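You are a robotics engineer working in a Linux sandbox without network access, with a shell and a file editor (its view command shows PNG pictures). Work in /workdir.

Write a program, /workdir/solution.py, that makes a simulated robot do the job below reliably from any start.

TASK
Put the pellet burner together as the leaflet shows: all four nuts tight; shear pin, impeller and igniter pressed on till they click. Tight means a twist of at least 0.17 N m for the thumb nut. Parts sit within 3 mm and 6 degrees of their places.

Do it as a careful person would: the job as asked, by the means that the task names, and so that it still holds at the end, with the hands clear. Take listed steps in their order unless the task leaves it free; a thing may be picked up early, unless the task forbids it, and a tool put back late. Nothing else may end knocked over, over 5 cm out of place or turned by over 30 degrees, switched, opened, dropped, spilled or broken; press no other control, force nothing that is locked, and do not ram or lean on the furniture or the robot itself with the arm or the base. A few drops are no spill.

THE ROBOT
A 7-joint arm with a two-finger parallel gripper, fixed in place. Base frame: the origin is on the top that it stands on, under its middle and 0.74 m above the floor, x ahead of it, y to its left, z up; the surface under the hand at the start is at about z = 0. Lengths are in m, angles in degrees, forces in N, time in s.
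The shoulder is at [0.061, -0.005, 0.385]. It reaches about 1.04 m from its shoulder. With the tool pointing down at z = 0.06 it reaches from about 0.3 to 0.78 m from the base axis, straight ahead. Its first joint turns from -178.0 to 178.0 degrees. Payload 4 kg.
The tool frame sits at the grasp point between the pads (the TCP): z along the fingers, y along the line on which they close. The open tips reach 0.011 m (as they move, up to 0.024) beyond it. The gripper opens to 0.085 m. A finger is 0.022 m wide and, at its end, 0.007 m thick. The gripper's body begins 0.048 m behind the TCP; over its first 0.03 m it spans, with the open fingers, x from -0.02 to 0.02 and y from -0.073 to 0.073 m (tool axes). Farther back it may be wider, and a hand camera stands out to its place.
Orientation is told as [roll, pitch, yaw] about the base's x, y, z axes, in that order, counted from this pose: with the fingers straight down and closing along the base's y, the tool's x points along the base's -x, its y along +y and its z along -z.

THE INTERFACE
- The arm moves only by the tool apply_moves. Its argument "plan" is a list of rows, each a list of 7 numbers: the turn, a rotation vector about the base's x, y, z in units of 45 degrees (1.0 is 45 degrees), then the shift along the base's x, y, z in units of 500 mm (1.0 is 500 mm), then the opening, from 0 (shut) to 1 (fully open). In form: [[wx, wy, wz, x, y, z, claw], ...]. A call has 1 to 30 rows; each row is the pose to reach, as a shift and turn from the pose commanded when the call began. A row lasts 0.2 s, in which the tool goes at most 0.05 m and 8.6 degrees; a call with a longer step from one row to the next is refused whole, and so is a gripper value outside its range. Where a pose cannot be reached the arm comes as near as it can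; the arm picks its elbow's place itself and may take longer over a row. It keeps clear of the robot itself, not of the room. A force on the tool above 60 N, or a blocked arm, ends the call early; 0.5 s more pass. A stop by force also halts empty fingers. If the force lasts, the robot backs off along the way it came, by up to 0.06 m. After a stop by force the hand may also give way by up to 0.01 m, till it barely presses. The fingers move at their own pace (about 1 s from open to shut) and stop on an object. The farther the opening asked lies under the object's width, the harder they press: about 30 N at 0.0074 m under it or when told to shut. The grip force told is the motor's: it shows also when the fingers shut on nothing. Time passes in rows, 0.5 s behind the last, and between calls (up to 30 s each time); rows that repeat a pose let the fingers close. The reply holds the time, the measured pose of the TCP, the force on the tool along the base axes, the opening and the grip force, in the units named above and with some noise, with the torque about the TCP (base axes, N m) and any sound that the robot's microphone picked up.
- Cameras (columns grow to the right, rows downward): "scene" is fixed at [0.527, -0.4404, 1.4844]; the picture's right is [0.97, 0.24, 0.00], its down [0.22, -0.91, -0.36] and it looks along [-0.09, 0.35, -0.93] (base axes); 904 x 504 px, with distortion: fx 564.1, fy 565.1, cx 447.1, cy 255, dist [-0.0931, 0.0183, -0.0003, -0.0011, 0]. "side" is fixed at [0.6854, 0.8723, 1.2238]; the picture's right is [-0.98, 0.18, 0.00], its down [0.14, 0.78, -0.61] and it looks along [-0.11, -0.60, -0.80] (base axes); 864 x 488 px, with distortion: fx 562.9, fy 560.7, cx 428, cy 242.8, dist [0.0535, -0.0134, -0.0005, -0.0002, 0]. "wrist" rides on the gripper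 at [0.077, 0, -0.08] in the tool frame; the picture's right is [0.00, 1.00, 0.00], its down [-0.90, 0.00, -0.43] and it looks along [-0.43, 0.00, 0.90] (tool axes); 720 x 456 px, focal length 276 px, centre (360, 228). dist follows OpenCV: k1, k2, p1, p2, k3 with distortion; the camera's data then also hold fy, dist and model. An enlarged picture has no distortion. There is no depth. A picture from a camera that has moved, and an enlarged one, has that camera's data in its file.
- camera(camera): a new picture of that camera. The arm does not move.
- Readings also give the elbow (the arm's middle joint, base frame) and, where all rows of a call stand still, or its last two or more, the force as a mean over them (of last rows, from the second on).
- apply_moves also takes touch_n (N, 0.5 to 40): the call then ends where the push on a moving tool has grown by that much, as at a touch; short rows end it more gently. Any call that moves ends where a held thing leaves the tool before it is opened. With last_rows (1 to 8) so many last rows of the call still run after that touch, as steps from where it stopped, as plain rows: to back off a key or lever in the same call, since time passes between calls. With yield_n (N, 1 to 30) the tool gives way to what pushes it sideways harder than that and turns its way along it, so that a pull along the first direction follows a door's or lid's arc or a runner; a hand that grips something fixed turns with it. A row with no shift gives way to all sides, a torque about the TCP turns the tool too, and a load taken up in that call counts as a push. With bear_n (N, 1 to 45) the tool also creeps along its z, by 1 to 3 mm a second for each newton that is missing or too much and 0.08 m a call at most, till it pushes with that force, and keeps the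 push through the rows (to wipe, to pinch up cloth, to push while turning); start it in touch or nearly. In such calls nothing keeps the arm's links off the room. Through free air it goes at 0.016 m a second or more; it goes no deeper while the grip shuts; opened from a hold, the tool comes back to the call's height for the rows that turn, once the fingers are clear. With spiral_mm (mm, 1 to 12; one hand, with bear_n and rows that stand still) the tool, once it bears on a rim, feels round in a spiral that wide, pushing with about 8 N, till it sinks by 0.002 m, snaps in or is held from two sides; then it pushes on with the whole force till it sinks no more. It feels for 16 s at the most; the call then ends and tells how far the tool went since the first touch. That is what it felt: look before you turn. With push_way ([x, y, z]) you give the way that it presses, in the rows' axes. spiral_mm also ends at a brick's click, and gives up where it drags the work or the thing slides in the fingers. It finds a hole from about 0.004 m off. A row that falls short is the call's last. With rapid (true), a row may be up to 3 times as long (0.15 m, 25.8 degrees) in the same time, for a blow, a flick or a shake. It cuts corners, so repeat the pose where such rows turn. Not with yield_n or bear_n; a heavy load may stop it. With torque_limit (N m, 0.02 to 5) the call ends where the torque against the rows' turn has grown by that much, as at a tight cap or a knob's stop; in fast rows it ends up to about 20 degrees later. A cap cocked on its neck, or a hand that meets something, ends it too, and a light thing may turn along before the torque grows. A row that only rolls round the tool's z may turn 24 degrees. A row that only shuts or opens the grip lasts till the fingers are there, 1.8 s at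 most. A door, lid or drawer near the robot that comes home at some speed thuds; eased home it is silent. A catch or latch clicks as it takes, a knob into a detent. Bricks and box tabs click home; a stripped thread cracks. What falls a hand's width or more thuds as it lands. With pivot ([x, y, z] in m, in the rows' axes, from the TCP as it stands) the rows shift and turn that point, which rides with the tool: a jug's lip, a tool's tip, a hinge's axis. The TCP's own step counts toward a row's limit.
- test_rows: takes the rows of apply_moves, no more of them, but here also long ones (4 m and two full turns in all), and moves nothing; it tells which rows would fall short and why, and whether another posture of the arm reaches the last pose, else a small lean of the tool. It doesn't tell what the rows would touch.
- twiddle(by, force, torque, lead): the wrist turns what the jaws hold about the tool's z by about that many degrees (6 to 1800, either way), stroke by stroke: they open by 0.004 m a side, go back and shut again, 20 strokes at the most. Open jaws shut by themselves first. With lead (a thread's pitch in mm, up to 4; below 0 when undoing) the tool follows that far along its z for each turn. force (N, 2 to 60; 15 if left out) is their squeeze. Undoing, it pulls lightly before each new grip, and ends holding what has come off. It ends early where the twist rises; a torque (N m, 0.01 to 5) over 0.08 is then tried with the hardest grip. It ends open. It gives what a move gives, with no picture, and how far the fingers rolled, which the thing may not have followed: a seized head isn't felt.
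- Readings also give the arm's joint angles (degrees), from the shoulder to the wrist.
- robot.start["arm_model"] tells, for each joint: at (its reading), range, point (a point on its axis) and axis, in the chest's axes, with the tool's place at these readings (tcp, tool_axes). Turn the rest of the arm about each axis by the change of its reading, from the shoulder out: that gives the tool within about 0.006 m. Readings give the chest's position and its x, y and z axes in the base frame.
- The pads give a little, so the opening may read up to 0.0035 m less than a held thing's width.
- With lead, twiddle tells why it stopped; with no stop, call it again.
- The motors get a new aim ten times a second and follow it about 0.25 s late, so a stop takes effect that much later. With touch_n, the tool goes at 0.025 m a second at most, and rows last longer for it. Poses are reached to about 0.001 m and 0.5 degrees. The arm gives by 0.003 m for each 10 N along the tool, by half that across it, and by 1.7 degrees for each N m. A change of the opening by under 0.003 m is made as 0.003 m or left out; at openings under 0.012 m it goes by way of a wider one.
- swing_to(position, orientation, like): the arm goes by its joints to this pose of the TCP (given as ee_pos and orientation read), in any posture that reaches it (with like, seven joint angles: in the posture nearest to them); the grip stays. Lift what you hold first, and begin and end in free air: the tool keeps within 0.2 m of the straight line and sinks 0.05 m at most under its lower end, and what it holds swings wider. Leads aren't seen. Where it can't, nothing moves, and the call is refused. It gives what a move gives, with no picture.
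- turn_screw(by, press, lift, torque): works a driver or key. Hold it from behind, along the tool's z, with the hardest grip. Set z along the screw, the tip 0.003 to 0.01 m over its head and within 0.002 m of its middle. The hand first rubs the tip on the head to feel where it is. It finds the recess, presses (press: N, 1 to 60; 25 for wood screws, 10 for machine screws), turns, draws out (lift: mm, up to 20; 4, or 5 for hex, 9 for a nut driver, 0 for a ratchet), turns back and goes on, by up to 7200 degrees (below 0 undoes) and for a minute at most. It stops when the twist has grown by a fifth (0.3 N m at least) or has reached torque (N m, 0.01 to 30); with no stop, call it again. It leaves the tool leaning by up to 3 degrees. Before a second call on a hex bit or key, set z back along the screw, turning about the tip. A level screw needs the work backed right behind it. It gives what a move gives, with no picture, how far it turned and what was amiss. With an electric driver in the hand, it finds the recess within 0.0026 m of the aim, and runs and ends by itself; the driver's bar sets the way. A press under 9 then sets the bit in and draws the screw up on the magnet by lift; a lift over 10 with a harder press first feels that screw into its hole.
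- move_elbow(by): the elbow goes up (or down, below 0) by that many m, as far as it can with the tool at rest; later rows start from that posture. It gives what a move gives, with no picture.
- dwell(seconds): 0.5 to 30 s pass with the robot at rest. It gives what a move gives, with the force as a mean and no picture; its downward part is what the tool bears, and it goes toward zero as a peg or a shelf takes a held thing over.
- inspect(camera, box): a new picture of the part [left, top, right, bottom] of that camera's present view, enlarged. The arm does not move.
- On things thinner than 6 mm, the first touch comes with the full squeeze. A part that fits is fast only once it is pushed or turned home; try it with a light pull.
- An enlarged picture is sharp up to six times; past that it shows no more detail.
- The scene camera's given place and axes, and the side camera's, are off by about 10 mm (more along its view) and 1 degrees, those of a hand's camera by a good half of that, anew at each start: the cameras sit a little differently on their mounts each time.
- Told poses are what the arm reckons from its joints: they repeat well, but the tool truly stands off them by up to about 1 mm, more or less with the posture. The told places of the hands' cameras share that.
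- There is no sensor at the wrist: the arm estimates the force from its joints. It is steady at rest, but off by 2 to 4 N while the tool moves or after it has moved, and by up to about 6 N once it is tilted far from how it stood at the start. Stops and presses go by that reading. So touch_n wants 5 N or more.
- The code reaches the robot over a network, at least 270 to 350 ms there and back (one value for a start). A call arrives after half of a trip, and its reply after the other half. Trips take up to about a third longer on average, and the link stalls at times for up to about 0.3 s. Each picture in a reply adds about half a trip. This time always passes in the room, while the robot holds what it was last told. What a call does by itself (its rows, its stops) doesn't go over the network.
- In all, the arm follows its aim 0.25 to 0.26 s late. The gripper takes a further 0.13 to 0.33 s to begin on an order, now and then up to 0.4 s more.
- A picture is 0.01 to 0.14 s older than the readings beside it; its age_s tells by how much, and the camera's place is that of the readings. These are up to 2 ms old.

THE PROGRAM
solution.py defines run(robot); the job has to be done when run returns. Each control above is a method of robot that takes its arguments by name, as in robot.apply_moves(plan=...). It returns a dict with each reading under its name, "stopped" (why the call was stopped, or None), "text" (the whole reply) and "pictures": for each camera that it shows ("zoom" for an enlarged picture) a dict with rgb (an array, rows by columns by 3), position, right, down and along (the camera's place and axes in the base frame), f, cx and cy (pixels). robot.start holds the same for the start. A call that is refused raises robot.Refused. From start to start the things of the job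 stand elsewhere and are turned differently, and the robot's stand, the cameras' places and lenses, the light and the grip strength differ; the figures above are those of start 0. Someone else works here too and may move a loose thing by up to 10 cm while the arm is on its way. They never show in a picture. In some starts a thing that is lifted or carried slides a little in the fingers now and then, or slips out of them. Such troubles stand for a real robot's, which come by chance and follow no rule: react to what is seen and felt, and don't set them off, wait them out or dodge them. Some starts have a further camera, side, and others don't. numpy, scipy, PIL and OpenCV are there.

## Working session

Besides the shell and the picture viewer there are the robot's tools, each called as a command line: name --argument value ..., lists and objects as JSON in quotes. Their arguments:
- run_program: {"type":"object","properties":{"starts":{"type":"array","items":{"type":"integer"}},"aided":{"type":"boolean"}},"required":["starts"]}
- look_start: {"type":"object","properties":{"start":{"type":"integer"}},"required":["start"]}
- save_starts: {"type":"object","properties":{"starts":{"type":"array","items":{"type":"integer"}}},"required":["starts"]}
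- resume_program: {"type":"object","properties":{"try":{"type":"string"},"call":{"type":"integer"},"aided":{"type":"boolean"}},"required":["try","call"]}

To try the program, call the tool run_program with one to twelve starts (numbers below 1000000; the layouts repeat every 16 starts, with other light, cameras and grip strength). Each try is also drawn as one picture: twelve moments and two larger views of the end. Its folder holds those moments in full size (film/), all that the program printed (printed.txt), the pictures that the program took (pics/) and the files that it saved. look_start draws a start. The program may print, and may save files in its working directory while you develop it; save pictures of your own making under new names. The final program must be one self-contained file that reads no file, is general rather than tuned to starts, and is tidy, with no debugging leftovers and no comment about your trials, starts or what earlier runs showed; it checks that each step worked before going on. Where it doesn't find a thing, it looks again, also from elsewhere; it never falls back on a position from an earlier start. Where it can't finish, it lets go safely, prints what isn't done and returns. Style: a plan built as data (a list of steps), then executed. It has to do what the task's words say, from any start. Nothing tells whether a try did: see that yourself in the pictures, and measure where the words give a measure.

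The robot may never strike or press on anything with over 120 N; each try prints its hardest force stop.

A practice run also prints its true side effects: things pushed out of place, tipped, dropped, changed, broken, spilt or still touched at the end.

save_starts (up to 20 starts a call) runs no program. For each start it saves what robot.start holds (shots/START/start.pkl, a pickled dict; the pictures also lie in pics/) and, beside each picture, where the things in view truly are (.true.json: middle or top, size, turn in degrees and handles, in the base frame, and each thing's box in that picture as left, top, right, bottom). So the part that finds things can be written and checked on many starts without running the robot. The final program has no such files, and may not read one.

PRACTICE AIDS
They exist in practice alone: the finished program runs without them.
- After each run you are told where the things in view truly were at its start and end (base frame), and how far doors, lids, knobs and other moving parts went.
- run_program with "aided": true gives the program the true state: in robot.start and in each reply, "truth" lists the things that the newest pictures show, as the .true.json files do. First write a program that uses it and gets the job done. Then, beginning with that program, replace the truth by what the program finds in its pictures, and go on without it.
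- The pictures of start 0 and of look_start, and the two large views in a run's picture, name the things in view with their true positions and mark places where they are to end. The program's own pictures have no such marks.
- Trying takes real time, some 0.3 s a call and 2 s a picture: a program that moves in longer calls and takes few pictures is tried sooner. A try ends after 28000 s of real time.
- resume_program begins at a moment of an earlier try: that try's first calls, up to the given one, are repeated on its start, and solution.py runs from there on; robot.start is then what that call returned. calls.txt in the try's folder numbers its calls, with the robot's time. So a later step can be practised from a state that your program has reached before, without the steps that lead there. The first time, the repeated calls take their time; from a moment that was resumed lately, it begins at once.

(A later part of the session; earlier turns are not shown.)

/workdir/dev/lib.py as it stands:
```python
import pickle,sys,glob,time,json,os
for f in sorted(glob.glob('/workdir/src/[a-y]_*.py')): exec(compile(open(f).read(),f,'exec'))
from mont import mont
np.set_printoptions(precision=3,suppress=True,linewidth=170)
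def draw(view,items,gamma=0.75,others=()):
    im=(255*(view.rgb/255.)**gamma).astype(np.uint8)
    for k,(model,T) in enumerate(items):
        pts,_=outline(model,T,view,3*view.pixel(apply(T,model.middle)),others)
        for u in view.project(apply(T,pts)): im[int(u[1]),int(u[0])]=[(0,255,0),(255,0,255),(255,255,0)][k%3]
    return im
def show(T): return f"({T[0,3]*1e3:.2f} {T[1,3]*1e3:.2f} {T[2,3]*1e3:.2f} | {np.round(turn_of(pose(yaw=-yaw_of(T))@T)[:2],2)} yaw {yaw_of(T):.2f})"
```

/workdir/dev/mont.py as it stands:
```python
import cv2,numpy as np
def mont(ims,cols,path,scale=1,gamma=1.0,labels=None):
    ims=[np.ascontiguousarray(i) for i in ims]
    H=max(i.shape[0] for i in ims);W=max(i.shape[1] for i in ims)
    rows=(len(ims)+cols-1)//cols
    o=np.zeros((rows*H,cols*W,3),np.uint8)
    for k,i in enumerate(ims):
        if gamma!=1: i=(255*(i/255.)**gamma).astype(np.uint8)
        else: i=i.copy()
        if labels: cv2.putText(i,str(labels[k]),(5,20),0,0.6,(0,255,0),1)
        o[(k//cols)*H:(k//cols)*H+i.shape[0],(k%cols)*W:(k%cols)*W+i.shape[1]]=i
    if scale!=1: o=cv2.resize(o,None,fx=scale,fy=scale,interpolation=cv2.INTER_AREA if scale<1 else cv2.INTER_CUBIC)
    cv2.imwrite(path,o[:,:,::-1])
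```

run_program --starts '[4,5,6,7,8,9,10,11,12,13,14,15]' --aided true

```text
start 4: the program ran to its end; ended at 47 s after 31 calls; force stops 0; side effects: none; picture: runs/007_start4/film.png
truly, at the start (base frame, m): fire pot middle [0.31, -0.346, 0.03], turned -82.0 degrees; flame spreader middle [0.571, -0.466, 0.023], turned 171.0 degrees; combustion fan middle [0.146, 0.15, 0.013], turned -71.0 degrees; fan guard middle [0.171, 0.269, 0.004], turned -64.0 degrees; auger motor middle [0.496, 0.287, 0.037], turned -87.0 degrees; nylon bearing middle [0.449, 0.206, 0.014], turned -51.0 degrees; auger middle [0.434, 0.037, 0.013], turned 80.0 degrees; auger cover middle [0.34, 0.395, 0.024], turned 160.0 degrees; pellet funnel middle [0.568, -0.351, 0.023], turned 170.0 degrees; thumb nut middle [0.215, -0.466, 0.012], turned 108.0 degrees; thumb nut middle [0.41, -0.191, 0.012], turned -17.0 degrees; thumb nut middle [0.103, -0.152, 0.012], turned 93.0 degrees; thumb nut middle [0.169, -0.402, 0.012], turned 153.0 degrees; igniter rod middle [0.302, -0.448, 0.046], turned -107.0 degrees; cooling impeller middle [0.281, 0.172, 0.011], turned -136.0 degrees; shear pin middle [0.291, -0.487, 0.054], turned -107.0 degrees
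truly, at the end (base frame, m): fire pot middle [0.31, -0.346, 0.03], turned -82.0 degrees; flame spreader middle [0.571, -0.466, 0.023], turned 171.0 degrees; combustion fan middle [0.146, 0.15, 0.013], turned -71.0 degrees; fan guard middle [0.171, 0.269, 0.004], turned -64.0 degrees; auger motor middle [0.496, 0.287, 0.037], turned -87.0 degrees; nylon bearing middle [0.449, 0.206, 0.014], turned -51.0 degrees; auger middle [0.434, 0.037, 0.013], turned 80.0 degrees; auger cover middle [0.34, 0.395, 0.024], turned 160.0 degrees; pellet funnel middle [0.568, -0.351, 0.023], turned 170.0 degrees; thumb nut middle [0.215, -0.466, 0.012], turned 108.0 degrees; thumb nut middle [0.41, -0.191, 0.012], turned -17.0 degrees; thumb nut middle [0.103, -0.152, 0.012], turned 93.0 degrees; thumb nut middle [0.169, -0.402, 0.012], turned 153.0 degrees; igniter rod middle [0.302, -0.448, 0.046], turned -107.0 degrees; cooling impeller middle [0.281, 0.172, 0.011], turned -136.0 degrees; shear pin middle [0.291, -0.487, 0.054], turned -107.0 degrees
CHASSIS [ 0.297  -0.0773  0.06  ] -90.1 0.76 [-0.7, -17.6, -0.4, 112.5, 0.0, 59.4, 0.3] 13.3
station [ 0.116 -0.315  0.48 ] 223 556 0.0004 [-22.1, -25.0, 33.2, 113.0, 25.8, 66.1, -30.4] None
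station [0.135 0.207 0.48 ] 99 556 0.0007 [46.7, -33.2, -6.6, 118.7, -11.6, 70.1, 18.8] None
station [ 0.135 -0.207  0.48 ] 77 556 0.001 [-22.1, -36.4, 13.4, 119.4, 23.4, 75.7, -37.5] None
calib [ 0.297 -0.077  0.27 ] [-0.2 -0.1 -0.4] [-0.26  0.14 -0.14] [-6.2, 3.9, 12.7, 132.0, -0.9, 44.3, -98.7] None
calib [ 0.297 -0.077  0.2  ] [ 0.2 -0.5  0.6] [0.25 0.13 0.25] [-21.6, 15.3, -3.5, 138.1, 1.6, 26.8, -1.0] None
calib [ 0.297 -0.077  0.22 ] [ 0.6  0.  -0.2] [ 0.16 -0.32  0.05] [-44.0, 14.0, -29.8, 136.1, 12.6, 32.1, 86.2] None
T 46.1 68.57297539710999

start 5: the program ran to its end; ended at 48 s after 31 calls; force stops 0; side effects: none; picture: runs/007_start5/film.png
truly, at the start (base frame, m): fire pot middle [0.525, -0.428, 0.03], turned -155.0 degrees; flame spreader middle [0.374, -0.462, 0.023], turned 90.0 degrees; combustion fan middle [0.23, 0.203, 0.013], turned -113.0 degrees; fan guard middle [0.212, 0.295, 0.004], turned 0.0 degrees; auger motor middle [0.518, 0.268, 0.037], turned -3.0 degrees; nylon bearing middle [0.308, 0.233, 0.014], turned 20.0 degrees; auger middle [0.463, -0.099, 0.02], turned -65.0 degrees; auger cover middle [0.384, 0.146, 0.024], turned 21.0 degrees; pellet funnel middle [0.281, -0.344, 0.023], turned 165.0 degrees; thumb nut middle [0.034, -0.505, 0.012], turned 34.0 degrees; thumb nut middle [0.101, -0.247, 0.012], turned -41.0 degrees; thumb nut middle [0.394, -0.379, 0.012], turned 161.0 degrees; thumb nut middle [0.159, -0.464, 0.012], turned -37.0 degrees; igniter rod middle [0.239, -0.488, 0.046], turned -106.0 degrees; cooling impeller middle [0.43, 0.369, 0.011], turned 126.0 degrees; shear pin middle [0.228, -0.526, 0.054], turned -106.0 degrees
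truly, at the end (base frame, m): fire pot middle [0.525, -0.428, 0.03], turned -155.0 degrees; flame spreader middle [0.374, -0.462, 0.023], turned 90.0 degrees; combustion fan middle [0.23, 0.203, 0.013], turned -113.0 degrees; fan guard middle [0.212, 0.295, 0.004], turned 0.0 degrees; auger motor middle [0.518, 0.268, 0.037], turned -3.0 degrees; nylon bearing middle [0.308, 0.233, 0.014], turned 20.0 degrees; auger middle [0.463, -0.099, 0.02], turned -65.0 degrees; auger cover middle [0.384, 0.146, 0.024], turned 21.0 degrees; pellet funnel middle [0.281, -0.344, 0.023], turned 165.0 degrees; thumb nut middle [0.034, -0.505, 0.012], turned 34.0 degrees; thumb nut middle [0.101, -0.247, 0.012], turned -41.0 degrees; thumb nut middle [0.394, -0.379, 0.012], turned 161.0 degrees; thumb nut middle [0.159, -0.464, 0.012], turned -37.0 degrees; igniter rod middle [0.239, -0.488, 0.046], turned -106.0 degrees; cooling impeller middle [0.43, 0.369, 0.011], turned 126.0 degrees; shear pin middle [0.228, -0.526, 0.054], turned -106.0 degrees
CHASSIS [ 0.2997 -0.0765  0.06  ] -90.1 0.78 [-1.1, -17.6, -0.4, 112.5, -0.5, 59.4, 0.8] 13.7
station [ 0.115 -0.315  0.48 ] 224 557 0.0008 [-18.2, -26.3, 34.6, 113.1, 28.1, 67.5, -33.1] None
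station [0.135 0.207 0.48 ] 100 557 0.001 [50.6, -33.1, -5.8, 118.6, -9.6, 69.8, 14.8] None
station [ 0.135 -0.207  0.48 ] 78 557 0.0015 [-18.1, -37.3, 14.3, 119.5, 25.0, 77.2, -40.2] None
calib [ 0.3   -0.076  0.27 ] [ 0.5 -0.8  0. ] [-0.31  0.05 -0.32] [-1.5, 4.0, 17.4, 131.8, -1.3, 44.3, -98.2] None
calib [ 0.3   -0.076  0.2  ] [ 0.2 -0.2  0.2] [ 0.19 -0.06  0.28] [-18.4, 15.2, -0.2, 138.2, -0.3, 26.6, 1.0] None
calib [ 0.3   -0.076  0.22 ] [-0.4  0.1 -0.7] [ 0.03 -0.51 -0.32] [-40.3, 13.4, -25.7, 136.3, 10.8, 31.6, 88.0] None
T 47.1 77.37085461616516

start 6: the program ran to its end; ended at 47 s after 31 calls; force stops 0; side effects: none; picture: runs/007_start6/film.png
truly, at the start (base frame, m): fire pot middle [0.552, 0.023, 0.03], turned -43.0 degrees; flame spreader middle [0.322, -0.208, 0.023], turned 81.0 degrees; combustion fan middle [0.153, 0.538, 0.013], turned -69.0 degrees; fan guard middle [0.381, 0.809, 0.004], turned -114.0 degrees; auger motor middle [0.332, 0.607, 0.037], turned -107.0 degrees; nylon bearing middle [0.464, 0.555, 0.014], turned -52.0 degrees; auger middle [0.449, 0.394, 0.02], turned -93.0 degrees; auger cover middle [0.562, 0.688, 0.024], turned -59.0 degrees; pellet funnel middle [0.392, -0.001, 0.023], turned 16.0 degrees; thumb nut middle [0.131, 0.381, 0.012], turned -164.0 degrees; thumb nut middle [0.463, 0.139, 0.012], turned -140.0 degrees; thumb nut middle [0.203, 0.086, 0.012], turned 93.0 degrees; thumb nut middle [0.292, -0.083, 0.012], turned -106.0 degrees; igniter rod middle [0.288, 0.058, 0.046], turned -84.0 degrees; cooling impeller middle [0.104, 0.651, 0.011], turned -80.0 degrees; shear pin middle [0.293, 0.018, 0.054], turned -84.0 degrees
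truly, at the end (base frame, m): fire pot middle [0.552, 0.023, 0.03], turned -43.0 degrees; flame spreader middle [0.322, -0.208, 0.023], turned 81.0 degrees; combustion fan middle [0.153, 0.538, 0.013], turned -69.0 degrees; fan guard middle [0.381, 0.809, 0.004], turned -114.0 degrees; auger motor middle [0.332, 0.607, 0.037], turned -107.0 degrees; nylon bearing middle [0.464, 0.555, 0.014], turned -52.0 degrees; auger middle [0.449, 0.394, 0.02], turned -93.0 degrees; auger cover middle [0.562, 0.688, 0.024], turned -59.0 degrees; pellet funnel middle [0.392, -0.001, 0.023], turned 16.0 degrees; thumb nut middle [0.131, 0.381, 0.012], turned -164.0 degrees; thumb nut middle [0.463, 0.139, 0.012], turned -140.0 degrees; thumb nut middle [0.203, 0.086, 0.012], turned 93.0 degrees; thumb nut middle [0.292, -0.083, 0.012], turned -106.0 degrees; igniter rod middle [0.288, 0.058, 0.046], turned -84.0 degrees; cooling impeller middle [0.104, 0.651, 0.011], turned -80.0 degrees; shear pin middle [0.293, 0.018, 0.054], turned -84.0 degrees
CHASSIS [0.2994 0.3162 0.06  ] -90.0 0.79 [-0.3, -17.7, 0.3, 112.6, -0.3, 59.3, 0.5] 12.9
station [0.252 0.526 0.48 ] 194 543 0.0007 [46.7, 18.8, -33.5, 79.0, 15.3, 60.2, -11.4] None
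station [0.135 0.207 0.48 ] 117 543 0.0003 [37.2, -33.9, -9.4, 118.6, -16.1, 71.8, 26.0] None
station [ 0.098 -0.217  0.48 ] 75 543 0.0007 [-30.2, -36.8, 13.8, 119.4, 24.1, 76.2, -38.8] None
calib [0.299 0.316 0.27 ] [ 0.2 -0.7  0.3] [-0.07  0.07  0.42] [37.2, 22.8, -20.5, 107.0, 9.9, 51.9, -109.1] None
calib [0.299 0.316 0.2  ] [ 0.4  0.7 -0.3] [-0.14 -0.02 -0.38] [24.0, 35.9, -41.6, 111.5, 33.2, 45.4, -32.1] None
calib [0.299 0.316 0.22 ] [ 0.2 -0.4 -0.6] [0.27 0.31 0.32] [9.8, 47.1, -69.0, 110.1, 50.9, 61.0, 52.0] None
T 46.8 73.80841445922852

start 7: the program ran to its end; ended at 45 s after 31 calls; force stops 0; side effects: none; picture: runs/007_start7/film.png
truly, at the start (base frame, m): fire pot middle [0.161, -0.423, 0.03], turned 1.0 degrees; flame spreader middle [0.335, -0.516, 0.023], turned 2.0 degrees; combustion fan middle [0.233, 0.386, 0.013], turned 145.0 degrees; fan guard middle [0.135, 0.315, 0.004], turned -118.0 degrees; auger motor middle [0.327, 0.179, 0.037], turned -110.0 degrees; nylon bearing middle [0.278, 0.304, 0.014], turned -1.0 degrees; auger middle [0.428, 0.202, 0.014], turned 87.0 degrees; auger cover middle [0.542, 0.203, 0.024], turned 120.0 degrees; pellet funnel middle [0.468, -0.207, 0.023], turned -25.0 degrees; thumb nut middle [0.111, -0.279, 0.012], turned 85.0 degrees; thumb nut middle [0.383, -0.298, 0.012], turned 173.0 degrees; thumb nut middle [0.112, -0.142, 0.012], turned 140.0 degrees; thumb nut middle [0.403, -0.481, 0.012], turned -48.0 degrees; igniter rod middle [0.299, -0.336, 0.046], turned -96.0 degrees; cooling impeller middle [0.462, 0.419, 0.011], turned 180.0 degrees; shear pin middle [0.294, -0.375, 0.054], turned -96.0 degrees
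truly, at the end (base frame, m): fire pot middle [0.161, -0.423, 0.03], turned 1.0 degrees; flame spreader middle [0.335, -0.516, 0.023], turned 2.0 degrees; combustion fan middle [0.233, 0.386, 0.013], turned 145.0 degrees; fan guard middle [0.135, 0.315, 0.004], turned -118.0 degrees; auger motor middle [0.327, 0.179, 0.037], turned -110.0 degrees; nylon bearing middle [0.278, 0.304, 0.014], turned -1.0 degrees; auger middle [0.428, 0.202, 0.014], turned 87.0 degrees; auger cover middle [0.542, 0.203, 0.024], turned 120.0 degrees; pellet funnel middle [0.468, -0.207, 0.023], turned -25.0 degrees; thumb nut middle [0.111, -0.279, 0.012], turned 85.0 degrees; thumb nut middle [0.383, -0.298, 0.012], turned 173.0 degrees; thumb nut middle [0.112, -0.142, 0.012], turned 140.0 degrees; thumb nut middle [0.403, -0.481, 0.012], turned -48.0 degrees; igniter rod middle [0.299, -0.336, 0.046], turned -96.0 degrees; cooling impeller middle [0.462, 0.419, 0.011], turned 180.0 degrees; shear pin middle [0.294, -0.375, 0.054], turned -96.0 degrees
CHASSIS [ 0.3055 -0.0678  0.06  ] -90.0 0.67 [-0.7, -17.3, -0.3, 112.1, -0.2, 59.8, 0.2] 12.6
station [ 0.169 -0.301  0.48 ] 224 557 0.0003 [-19.5, -23.7, 29.8, 113.5, 22.4, 63.8, -25.9] None
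station [0.135 0.207 0.48 ] 99 557 0.0004 [45.2, -33.3, -7.4, 118.6, -12.2, 70.2, 19.4] None
station [ 0.06 -0.22  0.48] 74 557 0.0007 [-30.7, -38.4, 15.9, 119.4, 27.8, 79.8, -45.8] None
calib [ 0.306 -0.068  0.27 ] [0.1 0.6 0.5] [-0.27  0.13  0.03] [-4.5, 4.5, 11.4, 131.0, -0.9, 44.6, -98.9] None
calib [ 0.306 -0.068  0.2  ] [ 0.3  0.  -0.4] [0.12 0.07 0.13] [-20.0, 15.9, -5.3, 137.4, 3.0, 26.9, -3.1] None
calib [ 0.306 -0.068  0.22 ] [ 0.1 -0.2  0.5] [ 0.1  -0.01  0.13] [-43.1, 14.9, -32.2, 135.0, 14.2, 33.2, 84.4] None
T 44.2 72.7506034374237

start 8: the program ran to its end; ended at 48 s after 32 calls; force stops 0; side effects: none; picture: runs/007_start8/film.png
truly, at the start (base frame, m): fire pot middle [0.342, -0.534, 0.03], turned -170.0 degrees; flame spreader middle [0.21, -0.623, 0.023], turned 116.0 degrees; combustion fan middle [0.168, 0.153, 0.013], turned -63.0 degrees; fan guard middle [0.371, 0.344, 0.004], turned -105.0 degrees; auger motor middle [0.282, 0.135, 0.037], turned -103.0 degrees; auger middle [0.362, -0.055, 0.014], turned 88.0 degrees; auger cover middle [0.433, 0.195, 0.024], turned 35.0 degrees; pellet funnel middle [0.373, -0.285, 0.023], turned -177.0 degrees; thumb nut middle [0.034, -0.415, 0.012], turned 26.0 degrees; thumb nut middle [0.041, -0.253, 0.012], turned -151.0 degrees; thumb nut middle [0.427, -0.433, 0.012], turned 148.0 degrees; thumb nut middle [0.069, -0.641, 0.012], turned 71.0 degrees; igniter rod middle [0.16, -0.469, 0.046], turned -87.0 degrees; cooling impeller middle [0.19, 0.29, 0.011], turned 104.0 degrees; shear pin middle [0.162, -0.509, 0.054], turned -87.0 degrees; pin stand middle [0.161, -0.489, 0.028], turned -87.0 degrees
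truly, at the end (base frame, m): fire pot middle [0.342, -0.534, 0.03], turned -170.0 degrees; flame spreader middle [0.21, -0.623, 0.023], turned 116.0 degrees; combustion fan middle [0.168, 0.153, 0.013], turned -63.0 degrees; fan guard middle [0.371, 0.344, 0.004], turned -105.0 degrees; auger motor middle [0.282, 0.135, 0.037], turned -103.0 degrees; auger middle [0.362, -0.055, 0.014], turned 88.0 degrees; auger cover middle [0.433, 0.195, 0.024], turned 35.0 degrees; pellet funnel middle [0.373, -0.285, 0.023], turned -177.0 degrees; thumb nut middle [0.034, -0.415, 0.012], turned 26.0 degrees; thumb nut middle [0.041, -0.253, 0.012], turned -151.0 degrees; thumb nut middle [0.427, -0.433, 0.012], turned 148.0 degrees; thumb nut middle [0.069, -0.641, 0.012], turned 71.0 degrees; igniter rod middle [0.16, -0.469, 0.046], turned -87.0 degrees; cooling impeller middle [0.19, 0.29, 0.011], turned 104.0 degrees; shear pin middle [0.162, -0.509, 0.054], turned -87.0 degrees; auger rest middle [0.41, -0.089, 0.007], turned -90.0 degrees
CHASSIS [ 0.2536 -0.1287  0.06  ] -90.1 0.79 [-0.3, -17.5, 0.1, 112.5, -0.1, 59.4, 0.5] 13.4
station [ 0.115 -0.315  0.48 ] 197 524 0.0011 [-18.6, -26.6, 34.3, 113.4, 28.2, 67.1, -33.1] None
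station [0.135 0.207 0.48 ] 93 524 0.0007 [50.6, -33.2, -5.9, 118.8, -9.6, 69.5, 15.1] None
station [ 0.022 -0.217  0.48 ] 73 524 0.0007 [-30.0, -40.4, 17.6, 119.3, 31.8, 84.4, -53.7] None
calib [ 0.254 -0.129  0.27 ] [-0.5 -0.1 -0.6] [ 0.    0.   -0.14] [-2.0, 1.1, 33.0, 135.1, -0.9, 44.0, -98.1] None
calib [ 0.254 -0.129  0.2  ] [ 0.5  1.  -0.2] [-0.3  -0.28  0.16] [-20.8, 13.3, 15.1, 142.1, -7.9, 24.8, 9.3] None
calib [ 0.254 -0.129  0.22 ] [ 0.5 -0.8  0.6] [-0.34 -0.29 -0.04] [-40.1, 9.8, -7.2, 139.4, 2.7, 30.5, 97.1] None
T 47.2 71.78430533409119

start 9: the program ran to its end; ended at 46 s after 31 calls; force stops 0; side effects: none; picture: runs/007_start9/film.png
truly, at the start (base frame, m): fire pot middle [0.526, -0.303, 0.03], turned -80.0 degrees; flame spreader middle [0.324, -0.486, 0.023], turned -52.0 degrees; combustion fan middle [0.328, 0.352, 0.013], turned -154.0 degrees; fan guard middle [0.161, 0.307, 0.004], turned -124.0 degrees; auger motor middle [0.31, 0.181, 0.037], turned 119.0 degrees; nylon bearing middle [0.452, 0.354, 0.014], turned -9.0 degrees; auger middle [0.441, 0.006, 0.02], turned -85.0 degrees; auger cover middle [0.432, 0.22, 0.024], turned -90.0 degrees; pellet funnel middle [0.288, -0.377, 0.023], turned 174.0 degrees; thumb nut middle [0.073, -0.478, 0.012], turned 114.0 degrees; thumb nut middle [0.108, -0.16, 0.012], turned 173.0 degrees; thumb nut middle [0.142, -0.086, 0.012], turned -73.0 degrees; thumb nut middle [0.239, -0.539, 0.012], turned 176.0 degrees; igniter rod middle [0.183, -0.34, 0.046], turned -94.0 degrees; cooling impeller middle [0.509, 0.275, 0.011], turned -179.0 degrees; shear pin middle [0.18, -0.38, 0.054], turned -94.0 degrees
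truly, at the end (base frame, m): fire pot middle [0.526, -0.303, 0.03], turned -80.0 degrees; flame spreader middle [0.324, -0.486, 0.023], turned -52.0 degrees; combustion fan middle [0.328, 0.352, 0.013], turned -154.0 degrees; fan guard middle [0.161, 0.307, 0.004], turned -124.0 degrees; auger motor middle [0.31, 0.181, 0.037], turned 119.0 degrees; nylon bearing middle [0.452, 0.354, 0.014], turned -9.0 degrees; auger middle [0.441, 0.006, 0.02], turned -85.0 degrees; auger cover middle [0.432, 0.22, 0.024], turned -90.0 degrees; pellet funnel middle [0.288, -0.377, 0.023], turned 174.0 degrees; thumb nut middle [0.073, -0.478, 0.012], turned 114.0 degrees; thumb nut middle [0.108, -0.16, 0.012], turned 173.0 degrees; thumb nut middle [0.142, -0.086, 0.012], turned -73.0 degrees; thumb nut middle [0.239, -0.539, 0.012], turned 176.0 degrees; igniter rod middle [0.183, -0.34, 0.046], turned -94.0 degrees; cooling impeller middle [0.509, 0.275, 0.011], turned -179.0 degrees; shear pin middle [0.18, -0.38, 0.054], turned -94.0 degrees
CHASSIS [ 0.292  -0.0872  0.06  ] -89.6 0.75 [0.3, -17.4, 0.7, 112.2, -0.1, 59.8, 0.7] 14.5
station [ 0.116 -0.315  0.48 ] 222 556 0.0012 [-26.3, -24.5, 30.9, 113.5, 24.1, 64.8, -28.6] None
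station [0.135 0.207 0.48 ] 100 556 0.0007 [42.5, -33.5, -7.9, 118.8, -13.7, 70.5, 21.9] None
station [ 0.135 -0.207  0.48 ] 78 556 0.0009 [-25.0, -36.1, 13.1, 119.3, 21.8, 74.8, -34.6] None
calib [ 0.292 -0.087  0.27 ] [ 0.9 -0.7 -0. ] [-0.21  0.24 -0.11] [-12.3, 3.9, 8.8, 131.7, -0.5, 44.5, -99.3] None
calib [ 0.292 -0.087  0.2  ] [-0.2  0.8 -0.3] [ 0.07  0.19 -0.11] [-25.9, 15.4, -6.4, 138.4, 3.9, 26.6, -4.5] None
calib [ 0.292 -0.087  0.22 ] [ 0.7 -0.3  0.2] [0.13 0.18 0.19] [-48.8, 14.5, -33.1, 135.8, 14.5, 33.0, 84.0] None
T 45.4 68.5312192440033

start 10: the program ran to its end; ended at 44 s after 31 calls; force stops 0; side effects: none; picture: runs/007_start10/film.png
truly, at the start (base frame, m): fire pot middle [0.235, 0.177, 0.03], turned -160.0 degrees; flame spreader middle [0.074, 0.241, 0.023], turned -117.0 degrees; combustion fan middle [0.771, 0.499, 0.013], turned -141.0 degrees; fan guard middle [0.882, 0.477, 0.004], turned 8.0 degrees; auger motor middle [0.773, 0.246, 0.037], turned 76.0 degrees; nylon bearing middle [0.766, 0.116, 0.014], turned 66.0 degrees; auger middle [0.594, 0.129, 0.02], turned 177.0 degrees; auger cover middle [0.789, 0.007, 0.024], turned -126.0 degrees; pellet funnel middle [0.421, 0.131, 0.023], turned 90.0 degrees; thumb nut middle [0.298, 0.348, 0.012], turned 70.0 degrees; thumb nut middle [0.33, 0.492, 0.012], turned -159.0 degrees; thumb nut middle [0.494, 0.421, 0.012], turned 118.0 degrees; thumb nut middle [0.242, 0.578, 0.012], turned 179.0 degrees; igniter rod middle [0.205, 0.347, 0.046], turned -171.0 degrees; cooling impeller middle [0.961, 0.211, 0.011], turned 167.0 degrees; shear pin middle [0.166, 0.341, 0.054], turned -171.0 degrees
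truly, at the end (base frame, m): fire pot middle [0.235, 0.177, 0.03], turned -160.0 degrees; flame spreader middle [0.074, 0.241, 0.023], turned -117.0 degrees; combustion fan middle [0.771, 0.499, 0.013], turned -141.0 degrees; fan guard middle [0.882, 0.477, 0.004], turned 8.0 degrees; auger motor middle [0.773, 0.246, 0.037], turned 76.0 degrees; nylon bearing middle [0.766, 0.116, 0.014], turned 66.0 degrees; auger middle [0.594, 0.129, 0.02], turned 177.0 degrees; auger cover middle [0.789, 0.007, 0.024], turned -126.0 degrees; pellet funnel middle [0.421, 0.131, 0.023], turned 90.0 degrees; thumb nut middle [0.298, 0.348, 0.012], turned 70.0 degrees; thumb nut middle [0.33, 0.492, 0.012], turned -159.0 degrees; thumb nut middle [0.494, 0.421, 0.012], turned 118.0 degrees; thumb nut middle [0.242, 0.578, 0.012], turned 179.0 degrees; igniter rod middle [0.205, 0.347, 0.046], turned -171.0 degrees; cooling impeller middle [0.961, 0.211, 0.011], turned 167.0 degrees; shear pin middle [0.166, 0.341, 0.054], turned -171.0 degrees
CHASSIS [0.517  0.3005 0.06  ] 179.9 0.74 [-0.5, -17.4, 0.1, 112.3, -0.5, 59.7, 0.8] 13.0
station [0.169 0.301 0.48 ] 204 479 0.0011 [30.5, -19.7, -23.8, 111.6, -16.3, 62.3, 19.5] None
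station [0.586 0.191 0.48 ] 105 479 0.001 [9.7, 16.6, -14.0, 79.4, 5.8, 58.9, -4.4] None
station [0.135 0.207 0.48 ] 79 479 0.0006 [32.0, -34.2, -11.0, 118.4, -18.4, 73.2, 29.8] None
calib [0.517 0.3   0.27 ] [ 0.7  0.5 -0.7] [-0.26  0.1  -0.03] [21.1, 41.2, -22.6, 75.4, 16.1, 66.7, -111.8] None
calib [0.517 0.3   0.2  ] [-0.2  0.1  0. ] [ 0.19 -0.11 -0.23] [10.1, 51.9, -44.5, 80.6, 38.2, 63.0, -27.9] None
calib [0.517 0.3   0.22 ] [0.5 0.1 0.3] [-0.28  0.15  0.17] [3.5, 59.5, -65.2, 78.3, 53.8, 75.8, 63.3] None
T 42.9 69.24756336212158

start 11: the program ran to its end; ended at 49 s after 31 calls; force stops 0; side effects: none; picture: runs/007_start11/film.png
truly, at the start (base frame, m): fire pot middle [0.748, -0.132, 0.03], turned 138.0 degrees; flame spreader middle [0.925, -0.15, 0.023], turned 15.0 degrees; combustion fan middle [0.309, -0.164, 0.013], turned 71.0 degrees; fan guard middle [0.107, 0.294, 0.004], turned 109.0 degrees; auger motor middle [0.306, 0.137, 0.037], turned -29.0 degrees; nylon bearing middle [0.365, 0.223, 0.014], turned -127.0 degrees; auger middle [0.535, 0.127, 0.02], turned -56.0 degrees; auger cover middle [0.389, 0.341, 0.024], turned -5.0 degrees; pellet funnel middle [0.63, -0.293, 0.023], turned -56.0 degrees; thumb nut middle [0.476, -0.332, 0.012], turned -82.0 degrees; thumb nut middle [0.58, -0.436, 0.012], turned 163.0 degrees; thumb nut middle [0.361, -0.254, 0.012], turned 87.0 degrees; thumb nut middle [0.809, -0.328, 0.012], turned 131.0 degrees; igniter rod middle [0.686, -0.342, 0.046], turned -42.0 degrees; cooling impeller middle [0.196, 0.189, 0.011], turned -60.0 degrees; shear pin middle [0.716, -0.368, 0.054], turned -42.0 degrees
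truly, at the end (base frame, m): fire pot middle [0.748, -0.132, 0.03], turned 138.0 degrees; flame spreader middle [0.925, -0.15, 0.023], turned 15.0 degrees; combustion fan middle [0.309, -0.164, 0.013], turned 71.0 degrees; fan guard middle [0.107, 0.294, 0.004], turned 109.0 degrees; auger motor middle [0.306, 0.137, 0.037], turned -29.0 degrees; nylon bearing middle [0.365, 0.223, 0.014], turned -127.0 degrees; auger middle [0.535, 0.127, 0.02], turned -56.0 degrees; auger cover middle [0.389, 0.341, 0.024], turned -5.0 degrees; pellet funnel middle [0.63, -0.293, 0.023], turned -56.0 degrees; thumb nut middle [0.476, -0.332, 0.012], turned -82.0 degrees; thumb nut middle [0.58, -0.436, 0.012], turned 163.0 degrees; thumb nut middle [0.361, -0.254, 0.012], turned 87.0 degrees; thumb nut middle [0.809, -0.328, 0.012], turned 131.0 degrees; igniter rod middle [0.686, -0.342, 0.046], turned -42.0 degrees; cooling impeller middle [0.196, 0.189, 0.011], turned -60.0 degrees; shear pin middle [0.716, -0.368, 0.054], turned -42.0 degrees
CHASSIS [ 0.4791 -0.06    0.06  ] -44.7 0.8 [-0.2, -17.5, 0.4, 112.3, -0.4, 59.9, 1.0] 13.4
station [ 0.545 -0.28   0.48 ] 213 525 0.0012 [-18.2, 15.7, 16.5, 80.5, -6.5, 58.9, 5.5] None
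station [0.06 0.22 0.48] 122 525 0.001 [45.4, -35.5, -12.1, 118.7, -21.7, 75.0, 34.8] None
station [ 0.25 -0.11  0.48] 73 525 0.0008 [-13.1, -33.2, 5.9, 119.0, 8.6, 69.2, -12.5] None
calib [ 0.479 -0.06   0.27 ] [ 0.   0.4 -0.5] [-0.1   0.35  0.01] [-3.4, 24.3, 6.7, 102.7, -3.2, 53.5, -96.7] None
calib [ 0.479 -0.06   0.2  ] [-0.3  0.5  0.6] [-0.07  0.21 -0.09] [-21.1, 32.5, -18.4, 107.2, 14.7, 42.8, -13.7] None
calib [ 0.479 -0.06   0.22 ] [ 0.4 -0.7 -0.2] [-0.    0.1   0.11] [-39.4, 38.0, -47.0, 105.2, 34.6, 52.4, 68.2] None
T 47.9 70.22396993637085

start 12: the program ran to its end; ended at 45 s after 31 calls; force stops 0; side effects: none; picture: runs/007_start12/film.png
truly, at the start (base frame, m): fire pot middle [0.224, -0.248, 0.03], turned -98.0 degrees; flame spreader middle [0.142, -0.515, 0.023], turned 86.0 degrees; combustion fan middle [0.238, 0.083, 0.013], turned -25.0 degrees; fan guard middle [0.458, 0.358, 0.004], turned 13.0 degrees; auger motor middle [0.809, 0.159, 0.037], turned 9.0 degrees; nylon bearing middle [0.513, 0.155, 0.014], turned -92.0 degrees; auger middle [0.46, -0.162, 0.02], turned -140.0 degrees; auger cover middle [0.598, 0.087, 0.024], turned -106.0 degrees; pellet funnel middle [0.096, -0.413, 0.023], turned -171.0 degrees; thumb nut middle [0.312, -0.319, 0.012], turned -161.0 degrees; thumb nut middle [0.087, -0.188, 0.012], turned -78.0 degrees; thumb nut middle [-0.054, -0.148, 0.012], turned -79.0 degrees; thumb nut middle [0.398, -0.42, 0.012], turned 74.0 degrees; igniter rod middle [0.059, -0.305, 0.046], turned -149.0 degrees; cooling impeller middle [0.765, 0.046, 0.011], turned -24.0 degrees; shear pin middle [0.025, -0.325, 0.054], turned -149.0 degrees
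truly, at the end (base frame, m): fire pot middle [0.224, -0.248, 0.03], turned -98.0 degrees; flame spreader middle [0.142, -0.515, 0.023], turned 86.0 degrees; combustion fan middle [0.238, 0.083, 0.013], turned -25.0 degrees; fan guard middle [0.458, 0.358, 0.004], turned 13.0 degrees; auger motor middle [0.809, 0.159, 0.037], turned 9.0 degrees; nylon bearing middle [0.513, 0.155, 0.014], turned -92.0 degrees; auger middle [0.46, -0.162, 0.02], turned -140.0 degrees; auger cover middle [0.598, 0.087, 0.024], turned -106.0 degrees; pellet funnel middle [0.096, -0.413, 0.023], turned -171.0 degrees; thumb nut middle [0.312, -0.319, 0.012], turned -161.0 degrees; thumb nut middle [0.087, -0.188, 0.012], turned -78.0 degrees; thumb nut middle [-0.054, -0.148, 0.012], turned -79.0 degrees; thumb nut middle [0.398, -0.42, 0.012], turned 74.0 degrees; igniter rod middle [0.059, -0.305, 0.046], turned -149.0 degrees; cooling impeller middle [0.765, 0.046, 0.011], turned -24.0 degrees; shear pin middle [0.025, -0.325, 0.054], turned -149.0 degrees
CHASSIS [ 0.3656 -0.0537  0.06  ] -135.2 0.72 [0.1, -17.4, 0.5, 112.3, -0.1, 59.7, 0.5] 13.3
station [ 0.06 -0.22  0.48] 188 519 0.0011 [-30.5, -38.3, 15.5, 119.6, 28.3, 79.9, -46.5] None
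station [0.441 0.22  0.48 ] 119 519 0.0007 [28.3, -0.7, -1.5, 99.2, -0.2, 55.8, 0.4] None
station [0.251 0.11  0.48 ] 80 519 0.0008 [29.6, -32.5, 0.3, 118.9, -0.3, 68.1, 0.6] None
calib [ 0.366 -0.054  0.27 ] [ 0.2  0.1 -0.1] [ 0.27  0.44 -0.24] [-5.9, 11.8, 5.1, 122.0, -1.6, 46.8, -98.2] None
calib [ 0.366 -0.054  0.2  ] [ 0. -0. -0.] [0.25 0.26 0.06] [-22.3, 21.8, -15.1, 127.6, 10.1, 32.0, -10.3] None
calib [ 0.366 -0.054  0.22 ] [ 0.7  0.3 -0.1] [-0.   -0.2  -0.24] [-43.8, 24.1, -43.7, 125.8, 26.5, 39.1, 71.4] None
T 44.0 68.1426830291748

start 13: the program ran to its end; ended at 47 s after 31 calls; force stops 0; side effects: none; picture: runs/007_start13/film.png
truly, at the start (base frame, m): fire pot middle [0.657, -0.079, 0.03], turned -2.0 degrees; flame spreader middle [0.846, 0.038, 0.023], turned 177.0 degrees; combustion fan middle [0.322, -0.101, 0.013], turned 95.0 degrees; fan guard middle [0.098, 0.264, 0.004], turned 58.0 degrees; auger motor middle [0.249, 0.235, 0.037], turned 53.0 degrees; nylon bearing middle [0.08, 0.413, 0.014], turned -79.0 degrees; auger middle [0.447, 0.213, 0.02], turned -54.0 degrees; auger cover middle [0.252, 0.425, 0.024], turned -133.0 degrees; pellet funnel middle [0.625, 0.063, 0.023], turned -53.0 degrees; thumb nut middle [0.564, 0.019, 0.012], turned 48.0 degrees; thumb nut middle [0.441, -0.301, 0.012], turned -49.0 degrees; thumb nut middle [0.761, -0.332, 0.012], turned 133.0 degrees; thumb nut middle [0.737, -0.154, 0.012], turned -178.0 degrees; igniter rod middle [0.676, -0.24, 0.046], turned -46.0 degrees; cooling impeller middle [0.316, 0.353, 0.011], turned -133.0 degrees; shear pin middle [0.704, -0.269, 0.054], turned -46.0 degrees
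truly, at the end (base frame, m): fire pot middle [0.657, -0.079, 0.03], turned -2.0 degrees; flame spreader middle [0.846, 0.038, 0.023], turned 177.0 degrees; combustion fan middle [0.322, -0.101, 0.013], turned 95.0 degrees; fan guard middle [0.098, 0.264, 0.004], turned 58.0 degrees; auger motor middle [0.249, 0.235, 0.037], turned 53.0 degrees; nylon bearing middle [0.08, 0.413, 0.014], turned -79.0 degrees; auger middle [0.447, 0.213, 0.02], turned -54.0 degrees; auger cover middle [0.252, 0.425, 0.024], turned -133.0 degrees; pellet funnel middle [0.625, 0.063, 0.023], turned -53.0 degrees; thumb nut middle [0.564, 0.019, 0.012], turned 48.0 degrees; thumb nut middle [0.441, -0.301, 0.012], turned -49.0 degrees; thumb nut middle [0.761, -0.332, 0.012], turned 133.0 degrees; thumb nut middle [0.737, -0.154, 0.012], turned -178.0 degrees; igniter rod middle [0.676, -0.24, 0.046], turned -46.0 degrees; cooling impeller middle [0.316, 0.353, 0.011], turned -133.0 degrees; shear pin middle [0.704, -0.269, 0.054], turned -46.0 degrees
CHASSIS [0.4117 0.0134 0.06  ] -44.6 0.77 [1.2, -17.5, 1.2, 112.2, 0.2, 59.9, 0.3] 14.0
station [0.098 0.217 0.48 ] 215 527 0.0007 [39.0, -35.2, -11.5, 119.0, -20.2, 73.2, 32.1] None
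station [ 0.545 -0.28   0.48 ] 119 527 0.0004 [-19.8, 15.9, 14.2, 79.8, -5.6, 59.7, 4.5] None
station [ 0.202 -0.169  0.48 ] 75 527 0.0009 [-24.6, -34.2, 8.1, 119.3, 12.7, 70.0, -19.5] None
calib [0.412 0.013 0.27 ] [0.1 0.5 0. ] [-0.09  0.11 -0.1 ] [-0.8, 16.4, -3.6, 115.4, 1.4, 48.4, -101.6] None
calib [0.412 0.013 0.2  ] [0.2 0.2 0.3] [-0.   0.1  0.1] [-16.2, 26.8, -24.4, 120.2, 18.3, 36.6, -18.4] None
calib [0.412 0.013 0.22 ] [-0.  -0.5 -0.5] [-0.02  0.1  -0.2 ] [-37.2, 33.9, -55.6, 118.4, 38.3, 47.9, 60.7] None
T 46.7 78.4407868385315

start 14: the program ran to its end; ended at 47 s after 31 calls; force stops 0; side effects: none; picture: runs/007_start14/film.png
truly, at the start (base frame, m): fire pot middle [0.363, -0.485, 0.03], turned -70.0 degrees; flame spreader middle [0.429, -0.685, 0.023], turned 101.0 degrees; combustion fan middle [0.471, -0.056, 0.013], turned -89.0 degrees; fan guard middle [0.357, 0.032, 0.004], turned 20.0 degrees; auger motor middle [0.59, 0.104, 0.037], turned 11.0 degrees; nylon bearing middle [0.141, 0.237, 0.014], turned -97.0 degrees; auger middle [0.458, -0.214, 0.02], turned -104.0 degrees; auger cover middle [0.447, 0.093, 0.024], turned -100.0 degrees; pellet funnel middle [0.495, -0.49, 0.023], turned 68.0 degrees; thumb nut middle [0.081, -0.266, 0.012], turned -89.0 degrees; thumb nut middle [0.233, -0.723, 0.012], turned -172.0 degrees; thumb nut middle [0.499, -0.575, 0.012], turned -154.0 degrees; thumb nut middle [0.132, -0.597, 0.012], turned -20.0 degrees; igniter rod middle [0.199, -0.543, 0.046], turned -77.0 degrees; cooling impeller middle [0.243, 0.141, 0.011], turned -172.0 degrees; shear pin middle [0.208, -0.582, 0.054], turned -77.0 degrees
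truly, at the end (base frame, m): fire pot middle [0.363, -0.485, 0.03], turned -70.0 degrees; flame spreader middle [0.429, -0.685, 0.023], turned 101.0 degrees; combustion fan middle [0.471, -0.056, 0.013], turned -89.0 degrees; fan guard middle [0.357, 0.032, 0.004], turned 20.0 degrees; auger motor middle [0.59, 0.104, 0.037], turned 11.0 degrees; nylon bearing middle [0.141, 0.237, 0.014], turned -97.0 degrees; auger middle [0.458, -0.214, 0.02], turned -104.0 degrees; auger cover middle [0.447, 0.093, 0.024], turned -100.0 degrees; pellet funnel middle [0.495, -0.49, 0.023], turned 68.0 degrees; thumb nut middle [0.081, -0.266, 0.012], turned -89.0 degrees; thumb nut middle [0.233, -0.723, 0.012], turned -172.0 degrees; thumb nut middle [0.499, -0.575, 0.012], turned -154.0 degrees; thumb nut middle [0.132, -0.597, 0.012], turned -20.0 degrees; igniter rod middle [0.199, -0.543, 0.046], turned -77.0 degrees; cooling impeller middle [0.243, 0.141, 0.011], turned -172.0 degrees; shear pin middle [0.208, -0.582, 0.054], turned -77.0 degrees
CHASSIS [ 0.3027 -0.2272  0.06  ] -90.3 0.72 [-0.8, -17.6, 0.0, 112.6, -0.5, 59.3, 1.0] 12.9
station [ 0.21  -0.414  0.48 ] 196 555 0.0011 [-29.8, -2.1, 39.6, 99.9, 1.6, 56.1, -0.5] None
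station [0.135 0.207 0.48 ] 131 555 0.0011 [34.7, -34.6, -10.4, 118.9, -17.2, 72.2, 27.4] None
station [ 0.06 -0.22  0.48] 79 555 0.0006 [-30.2, -38.6, 16.4, 119.3, 28.1, 79.9, -45.8] None
calib [ 0.303 -0.227  0.27 ] [ 0.8 -0.5  0.6] [-0.06  0.08 -0.1 ] [-6.3, 16.9, 46.3, 119.8, -15.9, 49.4, -81.4] None
calib [ 0.303 -0.227  0.2  ] [-0.5 -0.1 -0.3] [-0.07  0.07 -0.  ] [-31.5, 22.7, 15.4, 125.0, -10.5, 33.5, 11.4] None
calib [ 0.303 -0.227  0.22 ] [ 0.7  0.3 -0.2] [-0.06  0.28  0.39] [-52.5, 20.7, -11.8, 122.6, 7.2, 37.5, 93.0] None
T 46.6 79.01279139518738

start 15: the program crashed; ended at 30 s after 25 calls; force stops 0; side effects: none; picture: runs/007_start15/film.png
truly, at the start (base frame, m): fire pot middle [0.355, -0.493, 0.03], turned -92.0 degrees; flame spreader middle [0.163, -0.45, 0.023], turned 165.0 degrees; combustion fan middle [0.386, 0.19, 0.013], turned -8.0 degrees; fan guard middle [0.202, 0.265, 0.004], turned 84.0 degrees; auger motor middle [0.296, 0.016, 0.037], turned -88.0 degrees; nylon bearing middle [0.416, 0.036, 0.014], turned 134.0 degrees; auger middle [0.457, -0.208, 0.02], turned -95.0 degrees; auger cover middle [0.506, 0.136, 0.024], turned -24.0 degrees; pellet funnel middle [0.409, -0.585, 0.023], turned -175.0 degrees; thumb nut middle [0.042, -0.631, 0.012], turned 17.0 degrees; thumb nut middle [0.406, -0.663, 0.012], turned 61.0 degrees; thumb nut middle [0.48, -0.415, 0.012], turned -17.0 degrees; thumb nut middle [0.289, -0.724, 0.012], turned 22.0 degrees; igniter rod middle [0.216, -0.534, 0.046], turned -103.0 degrees; cooling impeller middle [0.169, 0.105, 0.011], turned -121.0 degrees; shear pin middle [0.207, -0.573, 0.054], turned -103.0 degrees
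truly, at the end (base frame, m): fire pot middle [0.355, -0.493, 0.03], turned -92.0 degrees; flame spreader middle [0.163, -0.45, 0.023], turned 165.0 degrees; combustion fan middle [0.386, 0.19, 0.013], turned -8.0 degrees; fan guard middle [0.202, 0.265, 0.004], turned 84.0 degrees; auger motor middle [0.296, 0.016, 0.037], turned -88.0 degrees; nylon bearing middle [0.416, 0.036, 0.014], turned 134.0 degrees; auger middle [0.457, -0.208, 0.02], turned -95.0 degrees; auger cover middle [0.506, 0.136, 0.024], turned -24.0 degrees; pellet funnel middle [0.409, -0.585, 0.023], turned -175.0 degrees; thumb nut middle [0.042, -0.631, 0.012], turned 17.0 degrees; thumb nut middle [0.406, -0.663, 0.012], turned 61.0 degrees; thumb nut middle [0.48, -0.415, 0.012], turned -17.0 degrees; thumb nut middle [0.289, -0.724, 0.012], turned 22.0 degrees; igniter rod middle [0.216, -0.534, 0.046], turned -103.0 degrees; cooling impeller middle [0.169, 0.105, 0.011], turned -121.0 degrees; shear pin middle [0.207, -0.573, 0.054], turned -103.0 degrees
CHASSIS [0.7084 0.5393 0.06  ] 61.0 0.35 [-1.0, -17.5, -0.4, 112.4, -0.4, 59.4, 1.2] 12.7
station [0.489 0.36  0.48 ] 83 345 0.0007 [25.4, 17.1, -20.4, 79.3, 8.9, 59.3, -6.9] None
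station [0.337 0.16  0.48 ] 55 345 0.0006 [12.6, -18.0, -10.4, 112.6, -7.4, 59.4, 9.4] None
station [0.611 0.097 0.48 ] 44 345 0.0011 [5.1, 16.4, -6.6, 78.9, 2.8, 59.6, -2.1] None
Traceback (most recent call last):
  File "solution.py", line 744, in run
    arm.follow(route(arm, T), rest=1)
               ~~~~~^^^^^^^^
  File "solution.py", line 696, in route
    return [k.forward(a + s * (b - a))[0] for s in np.linspace(0, 1, 13)[1:-1]] + [goal]
                               ~~^~~
TypeError: unsupported operand type(s) for -: 'NoneType' and 'float'
```

```bash
cd /workdir; ls runs/006_start0/pics
```

```text
000_scene.json
000_scene.png
000_side.json
000_side.png
000_wrist.json
000_wrist.png
004_wrist.json
004_wrist.png
005_zoom.json
005_zoom.png
007_zoom.json
007_zoom.png
008_zoom.json
008_zoom.png
009_zoom.json
009_zoom.png
011_wrist.json
011_wrist.png
012_zoom.json
012_zoom.png
013_zoom.json
013_zoom.png
015_zoom.json
015_zoom.png
016_zoom.json
016_zoom.png
019_wrist.json
019_wrist.png
020_zoom.json
020_zoom.png
021_zoom.json
021_zoom.png
022_zoom.json
022_zoom.png
023_zoom.json
023_zoom.png
026_wrist.json
026_wrist.png
027_zoom.json
027_zoom.png
028_zoom.json
028_zoom.png
029_zoom.json
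029_zoom.png
030_zoom.json
030_zoom.png
033_wrist.json
033_wrist.png
035_wrist.json
035_wrist.png
038_wrist.json
038_wrist.png
```

```bash
cd /workdir/dev; cat >> lib.py <<'EOF'
import re
def loadpic(png):
    d=json.load(open(png[:-4]+'.json')); d['rgb']=cv2.imread(png)[:,:,::-1].copy(); return d
def runpics(folder):
    return [(os.path.basename(p)[:-4],loadpic(p)) for p in sorted(glob.glob(folder+'/pics/*.png')) if not os.path.basename(p).startswith('000')]
def surveydir(k): return sorted(glob.glob(f'/workdir/runs/00[678]_start{k}'))[-1]
def truth(k):
    out=[]
    for f in sorted(glob.glob(f'/workdir/shots/{k}/pics/*.true.json')):
        for t in json.load(open(f))['things']:
            if not any(o['name']==t['name'] and o['centre']==t['centre'] for o in out): out.append(t)
    return out
EOF
python -c "
from lib import *
ims=[loadpic(sorted(glob.glob(surveydir(k)+'/pics/*_wrist.png'))[1])['rgb'] for k in (15,14,6,10)]
mont(ims,2,'../pics/m.png',gamma=0.8)
"
```

```text
(no output)
```

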